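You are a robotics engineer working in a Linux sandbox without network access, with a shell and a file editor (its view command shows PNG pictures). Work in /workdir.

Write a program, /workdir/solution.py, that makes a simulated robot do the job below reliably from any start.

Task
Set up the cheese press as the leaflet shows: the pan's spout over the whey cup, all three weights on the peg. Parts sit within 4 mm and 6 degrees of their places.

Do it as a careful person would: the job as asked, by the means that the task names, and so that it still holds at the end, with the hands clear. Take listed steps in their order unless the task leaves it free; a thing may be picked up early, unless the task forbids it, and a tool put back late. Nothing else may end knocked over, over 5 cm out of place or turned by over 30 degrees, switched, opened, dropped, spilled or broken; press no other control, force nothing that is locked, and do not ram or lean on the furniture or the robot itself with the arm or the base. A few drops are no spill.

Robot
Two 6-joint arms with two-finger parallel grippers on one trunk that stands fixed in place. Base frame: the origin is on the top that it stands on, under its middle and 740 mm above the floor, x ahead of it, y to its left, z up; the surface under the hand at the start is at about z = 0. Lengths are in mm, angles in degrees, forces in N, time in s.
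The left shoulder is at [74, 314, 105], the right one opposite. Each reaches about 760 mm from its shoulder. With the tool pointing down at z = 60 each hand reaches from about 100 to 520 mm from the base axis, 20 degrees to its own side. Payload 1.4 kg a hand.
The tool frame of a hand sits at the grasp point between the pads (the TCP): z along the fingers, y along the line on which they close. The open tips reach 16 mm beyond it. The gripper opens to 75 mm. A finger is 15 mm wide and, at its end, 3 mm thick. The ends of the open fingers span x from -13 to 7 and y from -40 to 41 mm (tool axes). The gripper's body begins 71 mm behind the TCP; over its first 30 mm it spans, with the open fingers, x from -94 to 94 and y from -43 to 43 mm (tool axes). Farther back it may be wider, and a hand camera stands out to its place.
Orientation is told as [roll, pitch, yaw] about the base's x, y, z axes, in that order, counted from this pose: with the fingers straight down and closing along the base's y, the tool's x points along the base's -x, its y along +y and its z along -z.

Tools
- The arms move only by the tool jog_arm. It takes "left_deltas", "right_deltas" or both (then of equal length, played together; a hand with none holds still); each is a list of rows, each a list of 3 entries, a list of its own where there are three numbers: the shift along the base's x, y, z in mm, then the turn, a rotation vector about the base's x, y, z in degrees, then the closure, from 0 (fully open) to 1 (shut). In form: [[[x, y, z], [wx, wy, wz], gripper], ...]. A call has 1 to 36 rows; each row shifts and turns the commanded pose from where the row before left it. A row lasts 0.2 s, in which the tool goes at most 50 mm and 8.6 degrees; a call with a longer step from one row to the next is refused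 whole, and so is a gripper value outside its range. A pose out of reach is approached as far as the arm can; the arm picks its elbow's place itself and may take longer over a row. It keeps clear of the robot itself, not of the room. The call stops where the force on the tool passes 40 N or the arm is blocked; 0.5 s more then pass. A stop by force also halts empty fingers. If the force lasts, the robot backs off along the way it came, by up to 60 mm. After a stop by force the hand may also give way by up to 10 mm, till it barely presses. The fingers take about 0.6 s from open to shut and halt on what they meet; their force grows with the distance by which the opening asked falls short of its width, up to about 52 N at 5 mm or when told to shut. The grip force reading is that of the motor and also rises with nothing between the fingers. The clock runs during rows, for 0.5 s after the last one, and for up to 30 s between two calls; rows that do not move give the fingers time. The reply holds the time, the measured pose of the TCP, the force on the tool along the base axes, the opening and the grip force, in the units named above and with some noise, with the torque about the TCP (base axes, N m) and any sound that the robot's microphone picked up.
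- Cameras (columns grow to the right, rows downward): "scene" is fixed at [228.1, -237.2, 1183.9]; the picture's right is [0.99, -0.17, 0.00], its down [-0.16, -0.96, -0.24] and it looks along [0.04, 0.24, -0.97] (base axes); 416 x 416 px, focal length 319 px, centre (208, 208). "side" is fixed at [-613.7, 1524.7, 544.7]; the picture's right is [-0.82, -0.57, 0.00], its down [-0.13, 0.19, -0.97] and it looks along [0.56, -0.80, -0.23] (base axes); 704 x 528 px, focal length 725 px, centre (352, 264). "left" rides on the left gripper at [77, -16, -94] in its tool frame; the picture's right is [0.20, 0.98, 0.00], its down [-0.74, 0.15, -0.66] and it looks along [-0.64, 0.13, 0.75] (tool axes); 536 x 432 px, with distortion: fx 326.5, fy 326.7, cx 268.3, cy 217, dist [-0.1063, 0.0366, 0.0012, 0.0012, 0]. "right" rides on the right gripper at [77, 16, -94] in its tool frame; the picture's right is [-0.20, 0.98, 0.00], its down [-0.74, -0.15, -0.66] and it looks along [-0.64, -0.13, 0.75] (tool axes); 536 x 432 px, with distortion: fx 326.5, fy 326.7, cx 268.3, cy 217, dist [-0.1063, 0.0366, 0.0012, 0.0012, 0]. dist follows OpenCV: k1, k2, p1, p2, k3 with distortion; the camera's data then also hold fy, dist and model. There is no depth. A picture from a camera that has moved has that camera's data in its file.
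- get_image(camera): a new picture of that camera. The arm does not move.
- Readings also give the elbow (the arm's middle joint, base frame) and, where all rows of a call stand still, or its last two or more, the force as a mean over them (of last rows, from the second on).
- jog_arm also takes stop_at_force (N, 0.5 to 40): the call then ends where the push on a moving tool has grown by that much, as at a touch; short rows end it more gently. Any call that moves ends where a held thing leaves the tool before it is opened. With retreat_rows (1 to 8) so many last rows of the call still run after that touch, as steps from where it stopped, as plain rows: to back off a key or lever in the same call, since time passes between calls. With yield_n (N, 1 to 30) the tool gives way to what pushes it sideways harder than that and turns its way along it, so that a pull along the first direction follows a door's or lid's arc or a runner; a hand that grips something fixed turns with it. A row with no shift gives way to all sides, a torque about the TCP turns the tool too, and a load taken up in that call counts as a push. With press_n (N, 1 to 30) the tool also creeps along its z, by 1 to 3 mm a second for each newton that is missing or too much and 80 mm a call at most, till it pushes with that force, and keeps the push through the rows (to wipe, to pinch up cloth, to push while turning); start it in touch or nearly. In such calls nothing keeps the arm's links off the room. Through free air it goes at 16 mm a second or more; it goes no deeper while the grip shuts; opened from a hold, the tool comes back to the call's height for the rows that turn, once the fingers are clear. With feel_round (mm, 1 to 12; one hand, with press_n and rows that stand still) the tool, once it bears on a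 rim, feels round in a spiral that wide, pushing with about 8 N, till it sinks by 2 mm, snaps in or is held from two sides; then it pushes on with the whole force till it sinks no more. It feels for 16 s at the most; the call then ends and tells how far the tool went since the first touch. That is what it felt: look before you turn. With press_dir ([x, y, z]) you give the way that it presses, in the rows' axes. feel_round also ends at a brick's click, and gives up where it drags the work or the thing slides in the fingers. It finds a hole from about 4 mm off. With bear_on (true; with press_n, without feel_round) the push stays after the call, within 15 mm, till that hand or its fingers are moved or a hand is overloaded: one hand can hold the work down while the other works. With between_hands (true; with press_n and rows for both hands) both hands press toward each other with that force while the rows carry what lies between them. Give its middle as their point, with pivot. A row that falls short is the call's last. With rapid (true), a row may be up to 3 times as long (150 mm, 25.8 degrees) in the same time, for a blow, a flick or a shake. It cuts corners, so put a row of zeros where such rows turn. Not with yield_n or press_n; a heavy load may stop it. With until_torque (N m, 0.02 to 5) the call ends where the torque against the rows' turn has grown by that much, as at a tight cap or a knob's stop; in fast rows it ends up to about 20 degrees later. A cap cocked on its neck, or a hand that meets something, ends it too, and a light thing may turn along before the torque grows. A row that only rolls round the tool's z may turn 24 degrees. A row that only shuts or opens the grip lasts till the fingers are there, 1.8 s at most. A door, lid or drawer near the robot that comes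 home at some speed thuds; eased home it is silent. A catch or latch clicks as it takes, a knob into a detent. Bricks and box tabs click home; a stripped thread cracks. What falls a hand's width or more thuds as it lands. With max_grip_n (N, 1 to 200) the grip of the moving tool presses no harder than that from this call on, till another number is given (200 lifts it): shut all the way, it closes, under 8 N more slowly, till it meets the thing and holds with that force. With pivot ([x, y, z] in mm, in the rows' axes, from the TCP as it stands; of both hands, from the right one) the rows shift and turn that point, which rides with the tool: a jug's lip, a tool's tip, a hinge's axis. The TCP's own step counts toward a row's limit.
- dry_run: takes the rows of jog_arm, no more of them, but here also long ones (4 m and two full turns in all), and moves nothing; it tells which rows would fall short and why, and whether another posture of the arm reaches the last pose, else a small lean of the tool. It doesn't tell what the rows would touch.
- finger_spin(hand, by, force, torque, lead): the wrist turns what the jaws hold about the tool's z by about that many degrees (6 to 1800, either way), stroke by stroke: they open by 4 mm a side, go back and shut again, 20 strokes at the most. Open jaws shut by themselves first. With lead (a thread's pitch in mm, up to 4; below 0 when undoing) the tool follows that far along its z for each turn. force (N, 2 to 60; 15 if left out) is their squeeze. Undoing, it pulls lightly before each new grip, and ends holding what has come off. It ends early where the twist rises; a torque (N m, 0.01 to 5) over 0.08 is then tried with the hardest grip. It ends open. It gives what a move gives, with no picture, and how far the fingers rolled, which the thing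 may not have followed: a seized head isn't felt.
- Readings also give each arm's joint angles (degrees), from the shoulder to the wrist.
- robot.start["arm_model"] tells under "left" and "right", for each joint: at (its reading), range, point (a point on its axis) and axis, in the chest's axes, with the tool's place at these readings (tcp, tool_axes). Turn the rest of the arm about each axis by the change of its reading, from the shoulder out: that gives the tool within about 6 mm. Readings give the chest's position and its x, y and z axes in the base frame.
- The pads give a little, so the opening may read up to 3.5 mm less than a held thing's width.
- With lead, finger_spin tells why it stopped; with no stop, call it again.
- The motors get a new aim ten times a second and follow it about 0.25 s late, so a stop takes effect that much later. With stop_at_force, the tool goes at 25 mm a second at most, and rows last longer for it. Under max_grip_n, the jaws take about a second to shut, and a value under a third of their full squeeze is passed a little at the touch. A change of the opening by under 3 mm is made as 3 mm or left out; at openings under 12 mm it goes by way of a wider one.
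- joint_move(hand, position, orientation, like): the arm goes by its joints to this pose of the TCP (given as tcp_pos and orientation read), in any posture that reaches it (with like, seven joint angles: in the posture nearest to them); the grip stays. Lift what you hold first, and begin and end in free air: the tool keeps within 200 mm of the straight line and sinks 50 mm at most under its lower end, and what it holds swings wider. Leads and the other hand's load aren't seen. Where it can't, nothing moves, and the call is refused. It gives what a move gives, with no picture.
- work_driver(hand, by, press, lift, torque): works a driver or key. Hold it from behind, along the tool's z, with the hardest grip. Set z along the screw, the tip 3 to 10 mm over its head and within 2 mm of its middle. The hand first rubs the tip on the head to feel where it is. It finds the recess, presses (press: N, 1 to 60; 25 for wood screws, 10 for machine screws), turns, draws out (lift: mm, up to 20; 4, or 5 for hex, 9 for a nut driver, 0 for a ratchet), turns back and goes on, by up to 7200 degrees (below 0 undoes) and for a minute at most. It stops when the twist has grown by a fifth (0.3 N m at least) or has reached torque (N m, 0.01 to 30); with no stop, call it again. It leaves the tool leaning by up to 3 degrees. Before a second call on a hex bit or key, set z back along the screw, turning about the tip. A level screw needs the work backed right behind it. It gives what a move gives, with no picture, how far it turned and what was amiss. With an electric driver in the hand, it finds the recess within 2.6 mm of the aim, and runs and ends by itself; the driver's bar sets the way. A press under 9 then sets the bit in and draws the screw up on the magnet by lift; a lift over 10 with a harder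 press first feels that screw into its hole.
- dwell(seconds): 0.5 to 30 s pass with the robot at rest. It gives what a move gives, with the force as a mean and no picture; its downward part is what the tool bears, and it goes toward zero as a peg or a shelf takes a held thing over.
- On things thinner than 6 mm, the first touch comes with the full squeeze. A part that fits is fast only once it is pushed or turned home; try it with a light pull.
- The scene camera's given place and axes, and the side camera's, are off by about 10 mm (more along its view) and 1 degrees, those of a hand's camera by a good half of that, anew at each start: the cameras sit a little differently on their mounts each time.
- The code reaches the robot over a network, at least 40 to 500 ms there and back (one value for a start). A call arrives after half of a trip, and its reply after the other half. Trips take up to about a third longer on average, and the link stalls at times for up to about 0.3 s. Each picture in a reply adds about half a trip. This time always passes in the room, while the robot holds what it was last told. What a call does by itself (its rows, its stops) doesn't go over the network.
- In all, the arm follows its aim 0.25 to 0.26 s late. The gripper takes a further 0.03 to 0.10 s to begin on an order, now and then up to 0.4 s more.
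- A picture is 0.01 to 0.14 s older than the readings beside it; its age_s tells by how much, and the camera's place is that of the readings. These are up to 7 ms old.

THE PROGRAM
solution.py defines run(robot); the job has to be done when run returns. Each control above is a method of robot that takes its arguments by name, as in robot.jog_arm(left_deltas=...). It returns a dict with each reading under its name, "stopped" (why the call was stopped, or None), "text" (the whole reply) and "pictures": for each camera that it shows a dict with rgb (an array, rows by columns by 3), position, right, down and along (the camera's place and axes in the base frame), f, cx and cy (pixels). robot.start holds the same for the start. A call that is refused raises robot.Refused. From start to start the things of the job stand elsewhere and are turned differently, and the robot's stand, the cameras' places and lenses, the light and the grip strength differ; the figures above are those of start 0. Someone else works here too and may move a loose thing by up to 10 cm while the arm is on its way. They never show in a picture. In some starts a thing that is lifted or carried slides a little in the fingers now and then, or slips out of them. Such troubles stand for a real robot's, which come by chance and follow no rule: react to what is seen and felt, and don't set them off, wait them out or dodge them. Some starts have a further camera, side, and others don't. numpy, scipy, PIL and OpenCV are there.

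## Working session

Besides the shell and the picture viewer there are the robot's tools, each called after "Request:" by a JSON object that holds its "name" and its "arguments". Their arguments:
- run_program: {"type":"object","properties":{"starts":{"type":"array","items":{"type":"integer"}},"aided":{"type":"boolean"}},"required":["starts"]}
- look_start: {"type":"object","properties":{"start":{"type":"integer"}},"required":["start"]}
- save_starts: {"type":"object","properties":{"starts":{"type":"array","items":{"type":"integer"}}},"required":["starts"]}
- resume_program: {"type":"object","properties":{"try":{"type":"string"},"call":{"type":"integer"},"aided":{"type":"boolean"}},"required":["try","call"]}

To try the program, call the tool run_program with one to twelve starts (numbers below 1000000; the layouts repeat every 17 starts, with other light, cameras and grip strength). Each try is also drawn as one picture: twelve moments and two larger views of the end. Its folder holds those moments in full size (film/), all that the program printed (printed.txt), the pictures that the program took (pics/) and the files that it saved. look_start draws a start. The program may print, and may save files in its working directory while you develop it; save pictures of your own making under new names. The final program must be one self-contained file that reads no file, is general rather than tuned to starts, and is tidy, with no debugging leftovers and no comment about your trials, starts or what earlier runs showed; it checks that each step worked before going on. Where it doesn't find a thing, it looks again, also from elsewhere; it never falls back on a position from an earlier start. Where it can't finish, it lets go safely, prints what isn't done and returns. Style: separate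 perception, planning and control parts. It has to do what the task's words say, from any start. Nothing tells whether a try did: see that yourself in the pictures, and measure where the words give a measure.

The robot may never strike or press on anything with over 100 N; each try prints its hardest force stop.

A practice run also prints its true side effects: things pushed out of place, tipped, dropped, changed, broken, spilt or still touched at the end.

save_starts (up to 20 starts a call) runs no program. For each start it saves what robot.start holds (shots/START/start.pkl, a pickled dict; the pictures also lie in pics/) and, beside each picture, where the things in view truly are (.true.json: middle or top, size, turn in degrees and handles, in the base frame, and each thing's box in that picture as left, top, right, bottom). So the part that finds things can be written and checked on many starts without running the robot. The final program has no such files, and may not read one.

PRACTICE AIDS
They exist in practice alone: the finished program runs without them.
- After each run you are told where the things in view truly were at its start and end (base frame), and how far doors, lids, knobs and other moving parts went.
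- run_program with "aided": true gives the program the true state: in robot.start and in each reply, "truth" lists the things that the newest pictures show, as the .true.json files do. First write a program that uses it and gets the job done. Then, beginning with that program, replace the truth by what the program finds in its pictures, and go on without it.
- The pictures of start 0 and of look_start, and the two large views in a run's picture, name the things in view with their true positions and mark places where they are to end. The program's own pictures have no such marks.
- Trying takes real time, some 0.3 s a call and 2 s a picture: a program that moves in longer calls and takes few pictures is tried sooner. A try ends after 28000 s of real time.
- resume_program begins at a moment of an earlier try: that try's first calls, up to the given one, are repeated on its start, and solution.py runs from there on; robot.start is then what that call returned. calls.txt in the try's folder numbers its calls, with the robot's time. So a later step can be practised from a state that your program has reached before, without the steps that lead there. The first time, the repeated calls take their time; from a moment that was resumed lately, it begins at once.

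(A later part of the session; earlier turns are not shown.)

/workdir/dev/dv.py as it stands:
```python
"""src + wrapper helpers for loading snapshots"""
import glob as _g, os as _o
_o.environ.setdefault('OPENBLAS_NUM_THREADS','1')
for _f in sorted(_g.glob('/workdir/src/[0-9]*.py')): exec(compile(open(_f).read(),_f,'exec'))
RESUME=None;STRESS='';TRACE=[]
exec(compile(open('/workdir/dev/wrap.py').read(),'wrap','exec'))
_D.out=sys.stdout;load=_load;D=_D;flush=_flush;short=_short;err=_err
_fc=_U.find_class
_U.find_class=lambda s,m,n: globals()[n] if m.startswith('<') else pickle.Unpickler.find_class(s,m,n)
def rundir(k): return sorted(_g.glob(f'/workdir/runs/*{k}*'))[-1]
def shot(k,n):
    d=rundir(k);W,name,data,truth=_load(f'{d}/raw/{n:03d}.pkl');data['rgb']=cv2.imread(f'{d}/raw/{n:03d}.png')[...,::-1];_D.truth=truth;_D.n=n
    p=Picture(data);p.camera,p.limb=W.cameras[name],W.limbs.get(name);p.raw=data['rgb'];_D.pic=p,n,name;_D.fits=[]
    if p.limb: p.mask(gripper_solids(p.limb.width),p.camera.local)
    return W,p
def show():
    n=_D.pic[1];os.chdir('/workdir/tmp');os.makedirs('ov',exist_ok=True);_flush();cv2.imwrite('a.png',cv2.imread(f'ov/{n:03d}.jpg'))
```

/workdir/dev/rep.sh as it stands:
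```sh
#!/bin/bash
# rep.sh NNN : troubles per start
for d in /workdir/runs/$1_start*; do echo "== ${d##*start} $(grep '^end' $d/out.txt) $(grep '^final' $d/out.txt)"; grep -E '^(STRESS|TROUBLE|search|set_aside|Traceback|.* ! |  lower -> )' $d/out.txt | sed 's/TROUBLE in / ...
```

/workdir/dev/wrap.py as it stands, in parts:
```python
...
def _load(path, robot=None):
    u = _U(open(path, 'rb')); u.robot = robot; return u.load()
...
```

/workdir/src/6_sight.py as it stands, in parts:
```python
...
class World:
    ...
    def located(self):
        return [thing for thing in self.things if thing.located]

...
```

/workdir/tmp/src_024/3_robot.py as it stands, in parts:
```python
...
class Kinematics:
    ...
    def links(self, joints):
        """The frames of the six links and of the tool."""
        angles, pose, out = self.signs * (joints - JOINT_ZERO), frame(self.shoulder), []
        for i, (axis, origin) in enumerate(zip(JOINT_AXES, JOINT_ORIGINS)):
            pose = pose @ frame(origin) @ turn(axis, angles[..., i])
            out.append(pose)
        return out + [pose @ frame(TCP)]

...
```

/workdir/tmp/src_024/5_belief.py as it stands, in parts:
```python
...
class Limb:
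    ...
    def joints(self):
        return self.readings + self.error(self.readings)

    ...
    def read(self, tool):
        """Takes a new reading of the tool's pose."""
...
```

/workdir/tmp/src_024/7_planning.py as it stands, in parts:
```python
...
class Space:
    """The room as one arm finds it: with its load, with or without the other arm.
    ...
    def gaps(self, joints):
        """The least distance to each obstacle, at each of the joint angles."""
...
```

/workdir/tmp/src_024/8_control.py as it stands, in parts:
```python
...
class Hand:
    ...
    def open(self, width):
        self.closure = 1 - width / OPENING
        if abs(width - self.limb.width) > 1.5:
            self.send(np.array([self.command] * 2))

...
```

Request:
{"name": "run_program", "arguments": {"starts": [1002,1013,1014,1015,1016,1017,1019,1021], "aided": true}}

```text
start 1002: the program ran to its end; ended at 837 s after 757 calls; force stops 0; side effects: none; picture: runs/027_start1002/film.png
truly, at the start (base frame, mm): cheese press base middle [246.0, 102.0, 27.0], turned -122.0 degrees; guide post middle [505.0, 550.0, 101.0], turned -90.0 degrees; guide post middle [505.0, 495.0, 101.0], turned -90.0 degrees; guide post middle [505.0, 440.0, 101.0], turned -90.0 degrees; guide post middle [505.0, 385.0, 101.0], turned -90.0 degrees; whey cup middle [268.0, -490.0, 28.0], turned 81.0 degrees; drip pan middle [257.0, -214.0, 18.0], turned -61.0 degrees; filled cheese mould middle [411.0, -234.0, 48.0], turned -178.0 degrees; round follower middle [448.0, -485.0, 27.0], turned -173.0 degrees; pusher block middle [183.0, -462.0, 28.0], turned 26.0 degrees; pressing plate middle [286.0, 470.0, 61.0], turned -156.0 degrees; iron weight middle [290.0, 313.0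, 21.0], turned -90.0 degrees; iron weight middle [380.0, 313.0, 21.0], turned -90.0 degrees; iron weight middle [469.0, 289.0, 21.0], turned -140.0 degrees; right press board middle [345.0, -365.0, 4.0], turned -90.0 degrees; left press board middle [390.0, 425.0, 17.0], turned -90.0 degrees
truly, at the end (base frame, mm): cheese press base middle [246.0, 102.0, 27.0], turned -122.0 degrees; guide post middle [252.0, 227.0, 113.0], turned -133.0 degrees; guide post middle [175.0, 105.0, 113.0], turned -179.0 degrees; guide post middle [357.0, 160.0, 113.0], turned -129.0 degrees; guide post middle [280.0, 39.0, 113.0], turned -147.0 degrees; whey cup middle [197.0, 25.0, 26.0], turned -173.0 degrees; drip pan middle [251.0, 111.0, 60.0], turned -123.0 degrees; filled cheese mould middle [264.0, 133.0, 96.0], turned -120.0 degrees; round follower middle [265.0, 134.0, 129.0], turned -86.0 degrees; pusher block middle [265.0, 133.0, 145.0], turned -139.0 degrees; pressing plate middle [266.0, 133.0, 220.0], turned 58.0 degrees; iron weight middle [265.0, 132.0, 247.0], turned -60.0 degrees; iron weight middle [267.0, 132.0, 221.0], turned -90.0 degrees; iron weight middle [266.0, 132.0, 195.0], turned 176.0 degrees; right press board middle [345.0, -365.0, 4.0], turned -90.0 degrees; left press board middle [390.0, 425.0, 17.0], turned -90.0 degrees
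The cheese press is set up.

start 1013: the program ran to its end; ended at 995 s after 751 calls; force stops 0; side effects: none; picture: runs/027_start1013/film.png
truly, at the start (base frame, mm): cheese press base middle [398.0, 53.0, 27.0], turned -93.0 degrees; guide post middle [500.0, 542.0, 101.0], turned -90.0 degrees; guide post middle [500.0, 487.0, 101.0], turned -90.0 degrees; guide post middle [500.0, 432.0, 101.0], turned -90.0 degrees; guide post middle [499.0, 377.0, 101.0], turned -90.0 degrees; whey cup middle [198.0, -492.0, 28.0], turned -162.0 degrees; drip pan middle [229.0, -202.0, 18.0], turned 128.0 degrees; filled cheese mould middle [408.0, -260.0, 48.0], turned 160.0 degrees; round follower middle [405.0, -381.0, 27.0], turned -89.0 degrees; pusher block middle [343.0, -513.0, 28.0], turned -180.0 degrees; pressing plate middle [312.0, 440.0, 61.0], turned -8.0 degrees; iron weight middle [245.0, 290.0, 21.0], turned 156.0 degrees; iron weight middle [374.0, 305.0, 21.0], turned -90.0 degrees; iron weight middle [464.0, 305.0, 21.0], turned -90.0 degrees; right press board middle [320.0, -352.0, 4.0], turned -89.0 degrees; left press board middle [384.0, 417.0, 17.0], turned -90.0 degrees
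truly, at the end (base frame, mm): cheese press base middle [398.0, 53.0, 27.0], turned -93.0 degrees; guide post middle [341.0, 164.0, 113.0], turned -148.0 degrees; guide post middle [334.0, 21.0, 113.0], turned -158.0 degrees; guide post middle [464.0, 158.0, 113.0], turned -128.0 degrees; guide post middle [458.0, 15.0, 113.0], turned -133.0 degrees; whey cup middle [392.0, -37.0, 26.0], turned -28.0 degrees; drip pan middle [399.0, 62.0, 60.0], turned -91.0 degrees; filled cheese mould middle [398.0, 89.0, 96.0], turned -158.0 degrees; round follower middle [400.0, 90.0, 129.0], turned -30.0 degrees; pusher block middle [401.0, 90.0, 145.0], turned -77.0 degrees; pressing plate middle [399.0, 90.0, 220.0], turned -93.0 degrees; iron weight middle [398.0, 90.0, 247.0], turned -176.0 degrees; iron weight middle [400.0, 89.0, 221.0], turned -92.0 degrees; iron weight middle [400.0, 90.0, 195.0], turned -152.0 degrees; right press board middle [320.0, -352.0, 4.0], turned -89.0 degrees; left press board middle [385.0, 417.0, 17.0], turned -90.0 degrees
The cheese press is set up.

start 1014: the program ran to its end; ended at 924 s after 831 calls; force stops 0; side effects: none; picture: runs/027_start1014/film.png
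truly, at the start (base frame, mm): cheese press base middle [348.0, 93.0, 27.0], turned 164.0 degrees; guide post middle [501.0, 564.0, 101.0], turned -88.0 degrees; guide post middle [502.0, 510.0, 101.0], turned -88.0 degrees; guide post middle [504.0, 455.0, 101.0], turned -88.0 degrees; guide post middle [505.0, 400.0, 101.0], turned -88.0 degrees; whey cup middle [237.0, -519.0, 28.0], turned 153.0 degrees; drip pan middle [245.0, -227.0, 18.0], turned 51.0 degrees; filled cheese mould middle [413.0, -283.0, 48.0], turned -88.0 degrees; round follower middle [289.0, -414.0, 27.0], turned 110.0 degrees; pusher block middle [394.0, -508.0, 31.0], turned 129.0 degrees; pressing plate middle [328.0, 479.0, 61.0], turned -88.0 degrees; iron weight middle [281.0, 329.0, 21.0], turned -122.0 degrees; iron weight middle [371.0, 320.0, 21.0], turned -165.0 degrees; iron weight middle [462.0, 317.0, 21.0], turned 90.0 degrees; right press board middle [341.0, -371.0, 4.0], turned -88.0 degrees; left press board middle [389.0, 436.0, 17.0], turned -88.0 degrees
truly, at the end (base frame, mm): cheese press base middle [348.0, 93.0, 27.0], turned 164.0 degrees; guide post middle [332.0, 162.0, 113.0], turned -150.0 degrees; guide post middle [297.0, 43.0, 113.0], turned -156.0 degrees; guide post middle [470.0, 122.0, 113.0], turned -122.0 degrees; guide post middle [435.0, 3.0, 113.0], turned -142.0 degrees; whey cup middle [260.0, 118.0, 26.0], turned -162.0 degrees; drip pan middle [358.0, 91.0, 60.0], turned 164.0 degrees; filled cheese mould middle [383.0, 82.0, 96.0], turned -38.0 degrees; round follower middle [384.0, 83.0, 129.0], turned -145.0 degrees; pusher block middle [384.0, 82.0, 145.0], turned -171.0 degrees; pressing plate middle [382.0, 83.0, 220.0], turned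 164.0 degrees; iron weight middle [384.0, 83.0, 247.0], turned 173.0 degrees; iron weight middle [382.0, 83.0, 221.0], turned 151.0 degrees; iron weight middle [384.0, 82.0, 195.0], turned 31.0 degrees; right press board middle [341.0, -371.0, 4.0], turned -88.0 degrees; left press board middle [389.0, 436.0, 17.0], turned -88.0 degrees
The cheese press is set up.

start 1015: the program ran to its end; ended at 1031 s after 894 calls; force stops 0; side effects: none; picture: runs/027_start1015/film.png
truly, at the start (base frame, mm): cheese press base middle [349.0, 71.0, 27.0], turned -111.0 degrees; guide post middle [505.0, 550.0, 101.0], turned -90.0 degrees; guide post middle [505.0, 495.0, 101.0], turned -90.0 degrees; guide post middle [505.0, 440.0, 101.0], turned -90.0 degrees; guide post middle [505.0, 385.0, 101.0], turned -90.0 degrees; whey cup middle [261.0, -525.0, 26.0], turned -12.0 degrees; drip pan middle [225.0, -317.0, 18.0], turned 95.0 degrees; filled cheese mould middle [390.0, -271.0, 48.0], turned -172.0 degrees; round follower middle [430.0, -395.0, 27.0], turned -90.0 degrees; pusher block middle [373.0, -499.0, 31.0], turned -168.0 degrees; pressing plate middle [389.0, 452.0, 61.0], turned -90.0 degrees; iron weight middle [235.0, 320.0, 20.0], turned -89.0 degrees; iron weight middle [369.0, 301.0, 21.0], turned -127.0 degrees; iron weight middle [470.0, 313.0, 21.0], turned -90.0 degrees; right press board middle [345.0, -365.0, 4.0], turned -90.0 degrees; left press board middle [390.0, 425.0, 17.0], turned -90.0 degrees
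truly, at the end (base frame, mm): cheese press base middle [349.0, 71.0, 27.0], turned -111.0 degrees; guide post middle [330.0, 194.0, 113.0], turned -142.0 degrees; guide post middle [279.0, 60.0, 113.0], turned -168.0 degrees; guide post middle [446.0, 150.0, 113.0], turned -131.0 degrees; guide post middle [394.0, 15.0, 113.0], turned -137.0 degrees; whey cup middle [316.0, -14.0, 26.0], turned 146.0 degrees; drip pan middle [351.0, 80.0, 60.0], turned -111.0 degrees; filled cheese mould middle [363.0, 104.0, 96.0], turned -121.0 degrees; round follower middle [363.0, 105.0, 129.0], turned -26.0 degrees; pusher block middle [362.0, 104.0, 145.0], turned -97.0 degrees; pressing plate middle [362.0, 104.0, 220.0], turned -111.0 degrees; iron weight middle [362.0, 104.0, 247.0], turned -117.0 degrees; iron weight middle [361.0, 104.0, 221.0], turned -168.0 degrees; iron weight middle [361.0, 104.0, 195.0], turned -92.0 degrees; right press board middle [345.0, -365.0, 4.0], turned -90.0 degrees; left press board middle [390.0, 425.0, 17.0], turned -90.0 degrees
The cheese press is set up.

start 1016: the program ran to its end; ended at 825 s after 760 calls; force stops 0; side effects: none; picture: runs/027_start1016/film.png
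truly, at the start (base frame, mm): cheese press base middle [317.0, 67.0, 27.0], turned -101.0 degrees; guide post middle [505.0, 550.0, 101.0], turned -90.0 degrees; guide post middle [505.0, 495.0, 101.0], turned -90.0 degrees; guide post middle [505.0, 440.0, 101.0], turned -90.0 degrees; guide post middle [505.0, 385.0, 101.0], turned -90.0 degrees; whey cup middle [418.0, -497.0, 28.0], turned 165.0 degrees; drip pan middle [218.0, -287.0, 18.0], turned -109.0 degrees; filled cheese mould middle [401.0, -276.0, 48.0], turned -94.0 degrees; round follower middle [408.0, -376.0, 27.0], turned -99.0 degrees; pusher block middle [232.0, -496.0, 31.0], turned 20.0 degrees; pressing plate middle [274.0, 469.0, 61.0], turned 20.0 degrees; iron weight middle [290.0, 313.0, 21.0], turned -90.0 degrees; iron weight middle [446.0, 419.0, 21.0], turned 174.0 degrees; iron weight middle [470.0, 313.0, 21.0], turned -90.0 degrees; right press board middle [321.0, -356.0, 4.0], turned -94.0 degrees; left press board middle [390.0, 425.0, 17.0], turned -90.0 degrees
truly, at the end (base frame, mm): cheese press base middle [317.0, 67.0, 27.0], turned -101.0 degrees; guide post middle [277.0, 185.0, 113.0], turned -147.0 degrees; guide post middle [250.0, 43.0, 113.0], turned -171.0 degrees; guide post middle [399.0, 162.0, 113.0], turned -131.0 degrees; guide post middle [372.0, 21.0, 113.0], turned -141.0 degrees; whey cup middle [300.0, -23.0, 26.0], turned -104.0 degrees; drip pan middle [318.0, 76.0, 60.0], turned -102.0 degrees; filled cheese mould middle [324.0, 102.0, 96.0], turned -40.0 degrees; round follower middle [325.0, 103.0, 129.0], turned -30.0 degrees; pusher block middle [325.0, 104.0, 145.0], turned 154.0 degrees; pressing plate middle [323.0, 105.0, 220.0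], turned -101.0 degrees; iron weight middle [322.0, 105.0, 247.0], turned -150.0 degrees; iron weight middle [323.0, 104.0, 221.0], turned 128.0 degrees; iron weight middle [324.0, 105.0, 195.0], turned -135.0 degrees; right press board middle [321.0, -356.0, 4.0], turned -94.0 degrees; left press board middle [390.0, 425.0, 17.0], turned -90.0 degrees
The cheese press is set up.

start 1017: the program ran to its end; ended at 969 s after 781 calls; force stops 0; side effects: none; picture: runs/027_start1017/film.png
truly, at the start (base frame, mm): cheese press base middle [342.0, 150.0, 27.0], turned -170.0 degrees; guide post middle [505.0, 550.0, 101.0], turned -90.0 degrees; guide post middle [505.0, 495.0, 101.0], turned -90.0 degrees; guide post middle [505.0, 440.0, 101.0], turned -90.0 degrees; guide post middle [505.0, 385.0, 101.0], turned -90.0 degrees; whey cup middle [207.0, -502.0, 28.0], turned 177.0 degrees; drip pan middle [268.0, -363.0, 18.0], turned 89.0 degrees; filled cheese mould middle [408.0, -274.0, 48.0], turned 6.0 degrees; round follower middle [417.0, -470.0, 27.0], turned 109.0 degrees; pusher block middle [305.0, -521.0, 31.0], turned -121.0 degrees; pressing plate middle [330.0, 470.0, 61.0], turned -90.0 degrees; iron weight middle [452.0, 399.0, 21.0], turned -2.0 degrees; iron weight middle [258.0, 320.0, 21.0], turned -39.0 degrees; iron weight middle [470.0, 313.0, 21.0], turned -90.0 degrees; right press board middle [329.0, -385.0, 4.0], turned -92.0 degrees; left press board middle [390.0, 425.0, 17.0], turned -90.0 degrees
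truly, at the end (base frame, mm): cheese press base middle [342.0, 150.0, 27.0], turned -170.0 degrees; guide post middle [296.0, 205.0, 113.0], turned -140.0 degrees; guide post middle [318.0, 83.0, 113.0], turned -160.0 degrees; guide post middle [438.0, 230.0, 113.0], turned -119.0 degrees; guide post middle [460.0, 109.0, 113.0], turned -125.0 degrees; whey cup middle [253.0, 134.0, 26.0], turned -101.0 degrees; drip pan middle [351.0, 151.0, 60.0], turned -170.0 degrees; filled cheese mould middle [379.0, 157.0, 96.0], turned 77.0 degrees; round follower middle [379.0, 159.0, 129.0], turned -175.0 degrees; pusher block middle [379.0, 160.0, 145.0], turned -25.0 degrees; pressing plate middle [378.0, 156.0, 220.0], turned -170.0 degrees; iron weight middle [378.0, 157.0, 221.0], turned -36.0 degrees; iron weight middle [377.0, 157.0, 247.0], turned -98.0 degrees; iron weight middle [379.0, 157.0, 195.0], turned -54.0 degrees; right press board middle [329.0, -385.0, 4.0], turned -92.0 degrees; left press board middle [390.0, 425.0, 17.0], turned -90.0 degrees
The cheese press is set up.

start 1019: the program ran to its end; ended at 988 s after 719 calls; force stops 0; side effects: none; picture: runs/027_start1019/film.png
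truly, at the start (base frame, mm): cheese press base middle [246.0, 102.0, 27.0], turned -122.0 degrees; guide post middle [505.0, 550.0, 101.0], turned -90.0 degrees; guide post middle [505.0, 495.0, 101.0], turned -90.0 degrees; guide post middle [505.0, 440.0, 101.0], turned -90.0 degrees; guide post middle [505.0, 385.0, 101.0], turned -90.0 degrees; whey cup middle [268.0, -490.0, 28.0], turned 81.0 degrees; drip pan middle [257.0, -214.0, 18.0], turned -61.0 degrees; filled cheese mould middle [411.0, -234.0, 48.0], turned -178.0 degrees; round follower middle [448.0, -485.0, 27.0], turned -173.0 degrees; pusher block middle [183.0, -462.0, 28.0], turned 26.0 degrees; pressing plate middle [286.0, 470.0, 61.0], turned -156.0 degrees; iron weight middle [290.0, 313.0, 21.0], turned -90.0 degrees; iron weight middle [380.0, 313.0, 21.0], turned -90.0 degrees; iron weight middle [469.0, 289.0, 21.0], turned -140.0 degrees; right press board middle [345.0, -365.0, 4.0], turned -90.0 degrees; left press board middle [390.0, 425.0, 17.0], turned -90.0 degrees
truly, at the end (base frame, mm): cheese press base middle [246.0, 102.0, 27.0], turned -122.0 degrees; guide post middle [253.0, 227.0, 113.0], turned -133.0 degrees; guide post middle [175.0, 106.0, 113.0], turned -167.0 degrees; guide post middle [357.0, 161.0, 113.0], turned -132.0 degrees; guide post middle [280.0, 39.0, 113.0], turned -148.0 degrees; whey cup middle [196.0, 25.0, 26.0], turned -173.0 degrees; drip pan middle [251.0, 111.0, 60.0], turned -123.0 degrees; filled cheese mould middle [265.0, 134.0, 96.0], turned -120.0 degrees; round follower middle [266.0, 133.0, 129.0], turned -87.0 degrees; pusher block middle [267.0, 132.0, 145.0], turned -141.0 degrees; pressing plate middle [266.0, 133.0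, 220.0], turned 58.0 degrees; iron weight middle [266.0, 132.0, 247.0], turned -70.0 degrees; iron weight middle [266.0, 132.0, 221.0], turned -100.0 degrees; iron weight middle [267.0, 132.0, 195.0], turned -180.0 degrees; right press board middle [345.0, -365.0, 4.0], turned -90.0 degrees; left press board middle [390.0, 425.0, 17.0], turned -90.0 degrees
The cheese press is set up.

start 1021: the program ran to its end; ended at 879 s after 735 calls; force stops 0; side effects: none; picture: runs/027_start1021/film.png
truly, at the start (base frame, mm): cheese press base middle [395.0, 76.0, 27.0], turned -97.0 degrees; guide post middle [505.0, 550.0, 101.0], turned -90.0 degrees; guide post middle [505.0, 495.0, 101.0], turned -90.0 degrees; guide post middle [505.0, 440.0, 101.0], turned -90.0 degrees; guide post middle [505.0, 385.0, 101.0], turned -90.0 degrees; whey cup middle [210.0, -462.0, 28.0], turned -7.0 degrees; drip pan middle [248.0, -215.0, 18.0], turned -56.0 degrees; filled cheese mould middle [420.0, -280.0, 48.0], turned -90.0 degrees; round follower middle [430.0, -395.0, 27.0], turned -90.0 degrees; pusher block middle [440.0, -530.0, 28.0], turned -143.0 degrees; pressing plate middle [303.0, 447.0, 61.0], turned 3.0 degrees; iron weight middle [290.0, 313.0, 21.0], turned -90.0 degrees; iron weight middle [380.0, 313.0, 21.0], turned -90.0 degrees; iron weight middle [470.0, 313.0, 21.0], turned -90.0 degrees; right press board middle [345.0, -365.0, 4.0], turned -90.0 degrees; left press board middle [390.0, 425.0, 17.0], turned -90.0 degrees
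truly, at the end (base frame, mm): cheese press base middle [395.0, 76.0, 27.0], turned -97.0 degrees; guide post middle [346.0, 191.0, 113.0], turned -143.0 degrees; guide post middle [329.0, 48.0, 113.0], turned -152.0 degrees; guide post middle [469.0, 176.0, 113.0], turned -127.0 degrees; guide post middle [452.0, 33.0, 113.0], turned -138.0 degrees; whey cup middle [383.0, -14.0, 26.0], turned 96.0 degrees; drip pan middle [394.0, 85.0, 60.0], turned -98.0 degrees; filled cheese mould middle [399.0, 113.0, 96.0], turned -46.0 degrees; round follower middle [399.0, 113.0, 129.0], turned -32.0 degrees; pusher block middle [400.0, 113.0, 145.0], turned -49.0 degrees; pressing plate middle [398.0, 112.0, 220.0], turned -97.0 degrees; iron weight middle [399.0, 111.0, 247.0], turned -147.0 degrees; iron weight middle [399.0, 111.0, 221.0], turned -137.0 degrees; iron weight middle [400.0, 112.0, 195.0], turned -137.0 degrees; right press board middle [345.0, -365.0, 4.0], turned -90.0 degrees; left press board middle [390.0, 425.0, 17.0], turned -90.0 degrees
The cheese press is set up.
```

```bash
cd /workdir && dev/rep.sh 027 | cut -c1-330; md5sum solution.py; diff -r src tmp/src_024 | head -40
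```

```text
== 1002 end #756 t836 real2035 cpu182 final pos1.1z20 pos0.5z20 pos1.5z20 pos0.2z20 cup0.8z6 pan0.3z50y-1 mou1.3z56 fol1.1z110 blo0.3z122 pla0.7z168y0 wei1.0z234 wei1.9z208 wei1.2z182
      1   #44 ! left hand would fall short: row 18 (row 18: the arm would meet the other arm; short by 4.0 mm and 2.0 degrees; no clear posture reaches the last pose from here; i
== 1013 end #750 t994 real2238 cpu186 final pos1.0z20 pos0.3z20 pos1.6z20 pos0.7z20 cup1.8z6 pan1.1z50y2 mou2.0z56 fol0.6z110 blo1.2z122 pla1.1z168y0 wei2.0z234 wei0.5z208 wei0.6z182
== 1014 end #830 t924 real2229 cpu187 final pos1.1z20 pos0.3z20 pos0.9z20 pos0.5z20 cup0.2z6 pan0.8z50y0 mou0.9z56 fol0.9z110 blo1.3z122 pla1.1z168y0 wei0.9z234 wei1.1z208 wei1.3z182
      1   #87 ! None ['the left forearm leant on something, up to 6 N']
      1   lower -> False
== 1015 end #893 t1031 real2452 cpu209 final pos0.5z20 pos0.6z20 pos0.2z20 pos0.7z20 cup0.5z6 pan1.6z50y0 mou1.4z56 fol0.9z110 blo1.1z122 pla1.1z168y0 wei1.1z234 wei1.5z208 wei1.5z182
      1 pick: Stopped('the right arm stopped: stopped in row 7 (right hand): the held thing left the tool; the commanded pose is now the measured one') @['pick', 'settle', 'glide
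      1 search pan #85 t143
== 1016 end #759 t825 real2072 cpu186 final pos0.4z20 pos1.2z20 pos0.5z20 pos1.1z20 cup0.5z6 pan1.0z50y-1 mou0.8z56 fol1.0z110 blo1.6z122 pla2.4z168y0 wei2.9z234 wei1.5z208 wei2.2z182
== 1017 end #780 t969 real2272 cpu194 final pos0.3z20 pos0.3z20 pos0.1z20 pos1.3z20 cup1.1z6 pan1.1z50y0 mou1.2z56 fol2.9z110 blo3.8z122 pla0.3z168y0 wei0.7z208 wei1.2z234 wei1.2z182
== 1019 end #718 t987 real2285 cpu187 final pos2.1z20 pos1.3z20 pos0.9z20 pos0.2z20 cup1.6z6 pan0.3z50y-1 mou1.1z56 fol0.7z110 blo1.9z122 pla0.7z168y0 wei1.2z234 wei1.2z208 wei1.9z182
== 1021 end #734 t879 real2176 cpu190 final pos0.7z20 pos0.3z20 pos0.8z20 pos0.3z20 cup1.2z6 pan2.0z50y-1 mou0.9z56 fol0.9z110 blo0.9z122 pla1.5z168y0 wei1.3z234 wei1.3z208 wei0.6z182
a9a128e6443b18bcbb8b7ec82ac57046  solution.py
diff -r src/6_sight.py tmp/src_024/6_sight.py
126,131d125
< def outdoes(fit, other, lead):
<     """Whether a fit is plainly the better one, and matches at least so many more edge points."""
<     better = fit.quality > max(other.quality + .12, GOOD_FIT + .05) and fit.points > .7 * other.points
<     return better and (fit.quality - other.quality) * fit.points > lead
< 
< 
268c262
<             if outdoes(wide, fit, 30 if thing.kind is BASE else 0):
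---
>             if wide.quality > max(fit.quality + .12, GOOD_FIT + .05) and wide.points > .7 * fit.points:
diff -r src/9_job.py tmp/src_024/9_job.py
394c394
<         stack = [thing] + [guide for guide in guides if guide.kind in (MOULD, FOLLOWER, PLATE)]
---
>         stack = [thing] + [guide for guide in guides if guide.kind in (MOULD, FOLLOWER)]
```

```bash
cd /workdir && d=runs/027_start1017; awk '/^line_up fol/{p=1} /^fit pos/{p=0} p' $d/out.txt | cut -c1-220 | grep -v ' mv ' | grep -v -E 'spout|open|watch' | head -50
```

```text
line_up fol #266 t365
  doubt 2.32 z2.26
  #270 see r: fol62/325d0[-4,8,2|1/1] mou55/167d3[-3,7,0|0/0] pla85/126d2[-8,7,1|0/0]
  #271 see l: bas62/245d3[-3,8,0|0/0] pan59/190d0[-3,8,0|0/0] mou49/126d1[-3,8,0|0/0] fol59/102d1[-4,7,1|1/1] cup66/113d0[-3,6,1|1/0]
  #276 see r: fol61/327d0[-4,7,1|1/1] mou51/190d1[-3,7,0|0/0] pla83/130d1[-8,7,1|0/0]
  #277 see l: bas61/247d0[-4,8,0|0/0] pan59/193d0[-3,8,0|0/0] mou51/115d0[-3,7,0|0/0] fol60/99d1[-4,8,1|0/1] cup69/115d0[-3,6,1|1/0]
  doubt 0.55 z0.43
lower fol #281 t381
  #294 see r: bas84/44d1[-3,9,0|0/0] pan80/56d1[-3,9,0|0/0] mou68/332d1[-3,8,0|0/0] fol72/61d0[-4,8,1|1/0] pla78/155d2[-8,7,1|0/0]
  #295 see l: bas62/254d1[-4,8,0|0/0] pan58/194d0[-4,8,0|0/0] mou53/135d0[-4,8,0|0/0] fol68/26d0[-4,8,1|1/0] cup63/112d0[-4,7,1|1/0]
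  lower misfit [0.8 1.1 0.5]
release fol bas #295 t393
  #301 see r: bas81/69d3[-3,8,0|0/0] mou60/266d1[-3,7,0|0/0] fol71/112d2[-3,7,-0|1/0] pla82/148d1[-8,7,1|0/0] wei64/56d0[-7,9,1|1/0]
  #302 see l: bas62/252d1[-4,8,0|0/0] pan58/194d0[-4,8,0|0/0] mou59/160d0[-3,7,0|0/0] fol65/65d0[-3,7,-0|1/0] cup62/113d0[-4,7,1|1/0]
  fit misfit [0.8 0.3 0.7]
fit blo #302 t400
pick blo #302 t400
  #306 see r: blo62/112d1[5,3,0|1/0]
  #309 see r: blo70/130d2[5,3,0|1/0]
  #312 shut r (40,) -> w50.8 f34.8
  #315 see r: blo71/135d2[6,6,1|2/0]
  move right goal [374.1 165.1 123. ] value 1.37 lean 50 grasp [ 0.  0. 29.] held [ 1.3 -0.9 29.9]
place blo #315 t420
line_up blo #317 t429
  doubt 2.28 z2.26
  #318 see r: fol63/122d2[-3,8,-0|1/0] mou76/185d1[-3,7,-0|0/0] blo64/136d1[-5,6,1|2/1] pla85/115d1[-8,7,1|0/0] wei57/64d0[-7,9,1|1/0]
  #319 see l: bas62/250d0[-4,8,0|0/0] pan57/194d0[-4,8,0|0/0] mou56/165d0[-4,7,-0|0/0] fol50/65d0[-3,8,-0|1/0] blo61/59d2[-5,7,0|2/1] cup62/112d0[-4,7,1|1/0]
  #322 see r: fol69/155d1[-3,8,-0|1/0] mou71/210d1[-4,7,-0|0/0] blo65/134d1[-4,7,1|0/1] pla84/131d0[-8,7,1|0/0] wei58/61d0[-7,9,1|1/0]
  #323 see l: bas62/248d0[-4,8,0|0/0] pan58/194d0[-4,8,0|0/0] mou54/139d0[-4,7,-0|0/0] fol53/55d0[-3,8,-0|0/0] blo60/59d1[-4,8,0|0/1] cup65/113d0[-4,7,1|1/0]
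  doubt 0.53 z0.44
lower blo #325 t437
  #334 see r: bas82/48d1[-4,8,0|0/0] mou51/268d1[-4,7,-0|0/0] pla79/161d0[-8,7,1|0/0] blo63/85d1[-4,7,1|2/1]
  #335 see l: bas63/248d0[-4,8,0|0/0] pan57/194d0[-4,8,0|0/0] mou48/130d0[-4,7,-0|0/0] ~blo39/44d0[-4,7,1|2/1] cup64/111d0[-4,7,1|1/0]
  #340 see r: bas81/50d0[-4,9,0|0/0] mou52/264d1[-3,8,-0|0/0] pla78/161d1[-8,7,1|0/0] blo65/81d0[-5,7,1|2/1]
  #341 see l: bas63/247d0[-4,8,0|0/0] pan57/193d0[-4,8,0|0/0] mou49/130d0[-3,8,-0|0/0] ~blo39/45d0[-5,7,1|2/1] cup64/113d0[-4,7,1|1/0]
  lower misfit [0.8 1.5 1.9]
release blo bas #341 t449
  #347 see r: bas85/56d2[-3,9,0|0/0] mou58/212d1[-3,8,-0|0/0] pla81/158d1[-8,7,1|0/0] blo60/98d2[-4,6,2|1/0] wei67/57d0[-7,9,1|1/0]
  #348 see l: bas62/247d1[-4,8,0|0/0] pan57/193d0[-4,8,0|0/0] mou50/130d0[-3,8,-0|0/0] blo53/65d1[-4,7,1|1/0] cup66/114d0[-4,7,1|1/0]
  fit misfit [1.4 0.7 1.1]
```

```bash
cd /workdir && d=runs/027_start1014; grep -n -B22 -A8 'leant' $d/out.txt | cut -c1-200; grep -l leant runs/*/out.txt; echo; grep -B6 -A5 'would fall short' runs/027_start1002/out.txt | cut -c1-200; grep -B12 -A22 'lower -> False' $d/out.txt | cut -c1-150 | grep -v ' mv ' | head -20
```

```text
83-  #69 t114 mv r v4 n2 d3 to[255 118  35] off[ 0.1 -0.6  0.8] 0.1deg F[-1 -2  0] 
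84-  #70 see r: bas62/517d2[-5,0,0|0/0] cup84/232d1[-6,-0,0|0/0]
85-  #71 see l: bas64/424d1[-5,0,0|0/0] wei61/134d0[-8,2,2|1/0] cup66/45d0[-6,-0,0|0/0]
86-  lower misfit [0.6 1.3 0.2]
87-release cup bas #71 t114
88-  #73 t117 mv r v12 n1 d0 to[256 118  36] off[-0.4  0.1  1. ] 0.1deg F[-1  1 -2] 
89-  #74 open r (71,) -> w71.3 f0.0
90-  #76 t120 mv r v12 n5 d45 to[233 122  76] off[-0.5 -0.1 -4. ] 0.4deg F[ 0  1 -2] 
91-  #77 see r: bas64/667d2[-5,1,0|0/0] cup93/208d1[-7,1,2|0/0] wei82/72d1[-9,1,1|1/0]
92-  #78 see l: bas65/446d0[-5,0,0|0/0] wei61/134d0[-8,2,2|1/0] cup62/92d1[-6,0,1|0/0]
93-  fit misfit [0.7 0.8 0.3]
94-fit pan #78 t120
95-pick pan #78 t120
96-see_facing pan #78 t120
97-watch right #78 t120
98-  #80 t126 mv r v40 n2 d302 to[ 195 -170  144] off[0.  1.5 2.6] 1.3deg F[1 2 1] 
99-  #81 open r (75,) -> w74.9 f0.0
100-  spout True 50.5>50.5 [51.0]
101-  #82 see r: pan72/316d2[-4,0,1|0/0] mou78/57d4[-2,1,1|1/0]
102-  #83 open l (24,) -> w24.4 f0.1
103-rest right #83 t129
104-  #85 t132 mv r v40 n1 d223 to[ 257 -372  215] off[ 1.1 -0.1  0. ] 0.1deg F[-1  2 -2] 
105:  #87 ! None ['the left forearm leant on something, up to 6 N']
106-  #89 t142 mv l v40 n3 d540 to[ 175 -197   83] off[ 0.  -0.3  3.8] 0.7deg F[-1  5 -1] 
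107-  spout True 50.0>50.0 [51.0]
108-  #90 see l: pan72/396d4[-4,-1,0|1/0] fol63/126d2[-4,1,-0|1/0]
109-  #92 t145 mv l v12 n4 d38 to[ 172 -218   57] off[-0.6  0.8  1.1] 0.3deg F[-1  4  0] 
110-  spout False 49.7>49.7 [51.0]
111-  #93 see l: pan62/371d1[-4,-1,0|1/0] fol61/130d0[-3,1,-0|1/0] ~blo34/96d3[3,-2,3|17/0]
112-  #95 t148 mv l v12 n4 d33 to[ 168 -238   33] off[ 0.5 -0.3  0.4] 0.2deg F[-1  5 -1] 
113-  #96 shut l (60,) -> w3.6 f51.1
runs/027_start1014/out.txt

  move right goal [194.3  22.5   6. ] value 2.18 lean 20 grasp [ 0.  0. 32.] held [ 0.3 -0.2 31.1]
place cup #41 t78
  #43 t86 mv r v26 n2 d523 to[195  23  99] off[0.8 0.6 1.3] 0.5deg F[ 0 -3 -1] 
line_up cup #43 t86
  doubt 2.47 z2.05
watch left #43 t86
  #44 ! left hand would fall short: row 18 (row 18: the arm would meet the other arm; short by 4.0 mm and 2.0 degrees; no clear posture reaches the last pose from here; it does with the tool turned by
  #44 t86 mv l v40 n2 d268 to[112 135 223] off[146.8 224.6  -9.2] 45.6deg F[ 1 -1 -1] 
  #46 t91 mv l v40 n4 d301 to[101 114 286] off[-0.8 -0.7 -1.8] 0.2deg F[ 2  2 -3] 
  #46 open l (75,) -> w75.0 f0.0
  #47 see r: bas69/441d5[-0,-4,0|0/0] cup72/262d0[-3,-3,1|0/1] wei67/91d1[6,-9,1|0/0]
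  #48 see l: bas69/433d8[2,-5,0|0/0] cup80/26d0[-2,-3,0|0/1] wei80/98d1[8,-7,2|0/0]
  spout False 164.5>164.5 [163.0]
  #120 see l: bas60/369d2[-5,0,0|0/0] pan63/284d0[-8,0,2|2/1]
  spout True 162.8>162.8 [163.0]
  #121 see r: bas56/260d1[-5,1,0|0/0] panW60>72/112d5[-4,2,0|2/1]
  spout False 166.0>166.0 [165.0]
  #128 see l: bas62/355d1[-5,0,0|0/0] pan56/254d4[-7,0,2|2/1]
  spout True 165.1>165.1 [165.0]
  #129 see r: bas57/243d1[-4,-0,0|0/0] pan62/119d1[-7,0,2|2/1]
  lower -> False
  lower misfit [4.9 1.9 1.9]
line_up pan #131 t189
  doubt 2.32 z2.02
watch right #131 t189
  #133 open r (75,) -> w74.9 f0.1
  spout False 164.8>164.8 [164.0]
  #134 see l: bas64/329d2[-4,1,0|0/0] pan54/282d2[-7,2,4|1/1]
  spout True 165.1>165.1 [164.0]
  #135 see r: bas55/284d1[-5,2,0|0/0] pan66/140d2[-7,2,3|1/1]
  spout False 164.8>164.8 [164.0]
  #138 see l: bas62/337d2[-5,0,0|0/0] pan54/284d1[-7,0,3|0/1]
```

```bash
cd /workdir && cat src/3_*.py
```

```text
# ======================================================================================
# The robot's build
# ======================================================================================

JOINT_AXES = 'zyyyxz'
JOINT_ORIGINS = ((0, 0, 0), (20, 0, 0), (0, 0, 264), (-60, 0, 245), (0, 0, 74), (0, 0, 0))
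JOINT_ZERO = np.array([0, 0, 0, 0, 90, 0])
JOINT_LOW = np.array([-148, -88, 28, -88, 20, -118])
JOINT_HIGH = np.array([148, 118, 175, 88, 160, 118])
TCP = np.array([44.1, 0, 166.3])
LINK_MASSES = ((1, (0, 0, 132), 1.47), (2, (-50, 0, 120), .98), (3, (0, 0, 55), .47),
               (4, (0, 0, 35), .4), (5, (5, 0, 90), .6))
FINGERS_DOWN = turn('y', 180)
OPENING = 75
FINGER_FRONT = 7.3
FINGER_SECTIONS = ((13.5, -3.8, 2.7), (.7, -15.3, 4.9), (-13.9, -29, 7.4), (-32, -50, 14.9),
                   (-51, -88, 22.7), (-68, -88, 22.7))


class Kinematics:
    """One arm as drawn. Side is 1 for the left and -1 for the right."""

    def __init__(self, side):
        self.side = side
        self.shoulder = np.array([60., 300 * side, 105])
        self.signs = np.array([-side, 1, 1, 1, -side, -side])

    def links(self, joints):
        """The frames of the six links and of the tool."""
        angles, pose, out = self.signs * (joints - JOINT_ZERO), frame(self.shoulder), []
        for i, (axis, origin) in enumerate(zip(JOINT_AXES, JOINT_ORIGINS)):
            pose = pose @ frame(origin) @ turn(axis, angles[..., i])
            out.append(pose)
        return out + [pose @ frame(TCP)]

    def tool(self, joints):
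        return self.links(joints)[-1]

    def solve(self, tool):
        """Joint angles for tool poses, elbow up; NaN where the arm is too short."""
        wrist = tool[..., :3, 3] - tool[..., :3, :3] @ TCP - self.shoulder
        swing = bearing(wrist)
        axes = turn('z', -swing) @ tool
        pitch = np.arctan2(axes[..., 0, 2], axes[..., 2, 2])
        pitch = np.where(pitch < -1, pitch + 2 * np.pi, pitch)
        out = np.hypot(wrist[..., 0], wrist[..., 1]) - 20 - 74 * np.sin(pitch)
        up = wrist[..., 2] - 74 * np.cos(pitch)
        upper, fore = 264, np.hypot(60, 245)
        cosine = (out ** 2 + up ** 2 - upper ** 2 - fore ** 2) / (2 * upper * fore)
        bend = np.arccos(np.where(np.abs(cosine) > .995, np.nan, cosine))
        lift = np.arctan2(out, up) - np.arctan2(fore * np.sin(bend), upper + fore * np.cos(bend))
        elbow = bend + np.arctan2(60, 245)
        angles = [swing * DEG, lift, elbow, pitch - lift - elbow,
                  -np.arcsin(np.clip(axes[..., 1, 2], -1, 1)), np.arctan2(axes[..., 1, 0], axes[..., 1, 1])]
        return np.stack(angles, -1) / DEG * self.signs + JOINT_ZERO

    def screws(self, joints):
        """The twist of the tool, told at the base's origin, for one degree of each joint."""
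        links = self.links(joints)
        columns = [adjoint(link)[:, 3 + 'xyz'.index(axis)] for link, axis in zip(links, JOINT_AXES)]
        return np.array(columns).T * self.signs

    def torques(self, joints, masses):
        """Torque of gravity (N m) on the joints from masses (link, place, kg)."""
        links, screws, out = self.links(joints), self.screws(joints), np.zeros(6)
        for link, place, mass in masses:
            x, y, _ = carry(links[link], np.array([place], float))[0]
            rise = screws[2] / DEG + screws[3] * y - screws[4] * x
            out[:link + 1] -= rise[:link + 1] * mass * 9.81e-3
        return out


def finger_point(side, width, x, thickness, z):
    return x, side * (width / 2 + thickness), z


def finger_outline(width):
    """The edges of both fingers that the hand's own camera sees against the room."""
    chains = (((FINGER_FRONT, 0, 13), (FINGER_FRONT, 2.7, 13), (FINGER_FRONT, 7.4, -13.9),
               (FINGER_FRONT, 22.7, -51), (FINGER_FRONT, 22.7, -58)),
              ((-3.8, 0, 13), (-15.3, 0, .7), (-34, 1.3, -19.5)))
    return Shape([], lines=[(finger_point(side, width, *a), finger_point(side, width, *b))
                            for side in (-1, 1) for chain in chains for a, b in zip(chain, chain[1:])])


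@lru_cache(64)
def gripper_solids(width):
    """The gripper in the tool frame, as far as it hides things."""
    solids = [Box((-12, 10), (-64, 64), (-72, -58)), Box((-90, -68), (-64, 64), (-72, -58)),
              Box((-90, 10), (-43, 43), (-101, -71)), Tube(32, -200, -101, x=-44)]
    for side in (-1, 1):
        for sections in (FINGER_SECTIONS[:3], FINGER_SECTIONS[2:]):
            solids.append(Hull([finger_point(side, width, x, t, z) for z, back, thickness in sections
                                for x in (back, FINGER_FRONT) for t in (0, thickness)]))
    return solids


@lru_cache(64)
def finger_balls(width):
    """Balls that fill both fingers, in the tool frame."""
    levels, backs, thicknesses = np.array(FINGER_SECTIONS[::-1]).T
    balls = []
    for z in (13, 8, 2, -5, -13, -22, -33, -45, -58):
        radius, back = np.interp(z, levels, thicknesses) / 2, np.interp(z, levels, backs)
        count = int((FINGER_FRONT - back) / max(6, 2 * radius)) + 2
        for x in np.linspace(back + radius / 2, FINGER_FRONT - radius / 2, count):
            balls += [(*finger_point(side, width, x, radius, z), radius) for side in (-1, 1)]
    return np.array(balls)


def palm_balls(camera):
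    """Balls that fill the gripper's body, its camera and the camera's stalk, in the tool frame."""
    housing = camera[:3, 3] - 10 * camera[:3, 2]
    body = np.c_[mesh((-76, -52, -28, -4), (-29, 0, 29), (-88,)), np.full(12, 18)]
    return np.r_[rod((-1, -56, -68), (-1, 56, -68), 11), rod((-79, -56, -68), (-79, 56, -68), 11), body,
                 rod((-44, 0, -115), (-44, 0, -185), 36), [(*housing, 21)], rod(housing, (-10, 0, -125), 13)]


FINGER_BALLS = len(finger_balls(0))
LINK_BALLS = ((1, rod((0, 0, 50), (0, 0, 264), 45)), (2, rod((-50, 0, 50), (-60, 0, 245), 42)),
              (3, rod((0, 0, 10), (0, 0, 74), 42)))
LINK_SOLIDS = ((1, Tube(45, -45, 305)), (2, Tube(45, -20, 285, x=-55)), (3, Tube(42, -35, 110)))
```

```bash
cd /workdir && cat > tmp/lean.py <<'E'
exec(open('/workdir/dev/dv.py').read())
d='/workdir/runs/027_start1014'
S=pickle.load(open(d+'/sends.pkl','rb'))
W=_load(d+'/raw/090.pkl')[0];L=W.limbs['left'];R=W.limbs['right']
e=[e for e in S if e['n']==85][0]
print([t.kind.name[-5:] for t in W.located()],L.errors[0])
sp=Space(W,L,24,other_at=R.joints())
for i,c in enumerate(e['cs']):
    j=c+L.errors[0];g=sp.gaps(j[None])[0];k=L.kinematics.links(j)
    if i%2==0: print(i,c.round().astype(int),'tcp',k[-1][:3,3].round().astype(int),'elb',k[2][:3,3].round().astype(int),'wr',k[3][:3,3].round().astype(int),{a:int(b) for a,b in enumerate(g) if b<45})
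E
python3 tmp/lean.py; sed -n 84,90p runs/027_start1014/calls.txt; ls runs/027_start1014/film
```

```text
['base', 'plate', 'mould', 'p pan', 'lower', 'y cup', 'posts', 'block', 'eight', 'eight', 'eight', ' post', ' post', ' post', ' post'] [-0.5 -0.7  0.3  0.9 -0.8 -0.1]
0 [-48   9 131  81  34  86] tcp [300 327 125] elb [ 99 345 366] wr [234 499 219] {8: 32, 15: 43}
2 [-43  10 128  78  35  80] tcp [307 311 125] elb [105 343 366] wr [257 487 226] {8: 37, 15: 38}
4 [-37  10 125  76  36  75] tcp [314 293 126] elb [109 338 366] wr [281 470 236] {15: 39}
6 [-31  10 122  74  38  69] tcp [320 275 127] elb [113 333 366] wr [303 449 247] {}
8 [-25  10 119  71  39  63] tcp [325 255 128] elb [117 327 366] wr [323 426 258] {}
10 [-19  10 116  69  41  57] tcp [330 235 130] elb [119 321 365] wr [339 399 269] {}
12 [-13  10 114  66  42  52] tcp [334 214 131] elb [122 315 365] wr [352 371 281] {}
14 [ -7  10 111  64  43  46] tcp [337 192 133] elb [123 309 365] wr [362 341 293] {}
16 [ -1  10 108  61  45  40] tcp [339 169 135] elb [124 302 365] wr [368 309 304] {}
18 [  6  11 105  59  48  34] tcp [338 142 130] elb [129 294 364] wr [374 271 311] {}
20 [ 13  13 102  57  51  29] tcp [335 114 124] elb [133 284 363] wr [375 231 316] {}
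22 [ 20  14 100  55  54  23] tcp [330  85 119] elb [136 273 362] wr [371 191 320] {}
24 [27 15 97 53 57 17] tcp [324  54 116] elb [137 261 360] wr [361 150 325] {7: 42}
26 [34 17 94 51 61 11] tcp [314  21 114] elb [137 249 359] wr [345 109 330] {7: 42}
28 [42 18 91 49 64  5] tcp [301 -14 113] elb [134 235 357] wr [324  70 335] {}
30 [49 20 89 45 66  0] tcp [287 -57 108] elb [133 219 354] wr [300  31 331] {}
32 [56 23 86 40 69 -6] tcp [ 266 -102  105] elb [128 201 349] wr [270  -7 326] {}
34 [ 64  26  84  36  72 -12] tcp [ 236 -148  103] elb [119 183 344] wr [233 -41 321] {}
36 [ 71  28  81  31  74 -18] tcp [ 196 -192  104] elb [107 166 339] wr [190 -71 315] {22: 38}
38 [ 74  29  80  29  75 -21] tcp [ 178 -209  105] elb [101 159 337] wr [172 -82 313] {22: 15}
84 129.2 s dry_run
85 131.6 s jog_arm
86 132.0 s dry_run
87 140.0 s jog_arm
88 140.1 s dry_run
89 141.8 s jog_arm
90 141.9 s get_image
00_0s.png
01_37s.png
02_78s.png
03_120s.png
04_181s.png
05_250s.png
06_308s.png
07_425s.png
08_584s.png
09_723s.png
10_848s.png
11_924s.png
```

```bash
cd /workdir && python3 - <<'E'
import cv2,numpy as np,json
a=cv2.imread('runs/025_start1001/pics/000_side.png');cv2.imwrite('tmp/a.png',cv2.resize(a,None,fx=1.6,fy=1.6,interpolation=cv2.INTER_CUBIC))
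j=json.load(open('runs/025_start1001/pics/000_side.json'));print({k:j[k] for k in j if k in('position','right','down','along','f','cx','cy')})
for p in [(0,0,0),(0,0,300),(0,0,400),(0,0,500),(0,0,600),(0,0,700),(100,0,400),(165,0,400)]:
    q=np.array(p)-j['position'];z=q@j['along'];print(p,(1.6*(j['cx']+j['f']*(q@j['right'])/z)).round(),(1.6*(j['cy']+j['f']*(q@j['down'])/z)).round())
E
```

```text
{'position': [-732.3, -902.0, 482.9], 'right': [0.5774, -0.8164, 0.0], 'down': [-0.1878, -0.1329, -0.9732], 'along': [0.7945, 0.5619, -0.2301], 'f': 725.3, 'cx': 352.0, 'cy': 264.0}
(0, 0, 0) 260.0 628.0
(0, 0, 300) 241.0 341.0
(0, 0, 400) 235.0 237.0
(0, 0, 500) 228.0 129.0
(0, 0, 600) 220.0 16.0
(0, 0, 700) 213.0 -101.0
(100, 0, 400) 313.0 231.0
(165, 0, 400) 359.0 228.0
```

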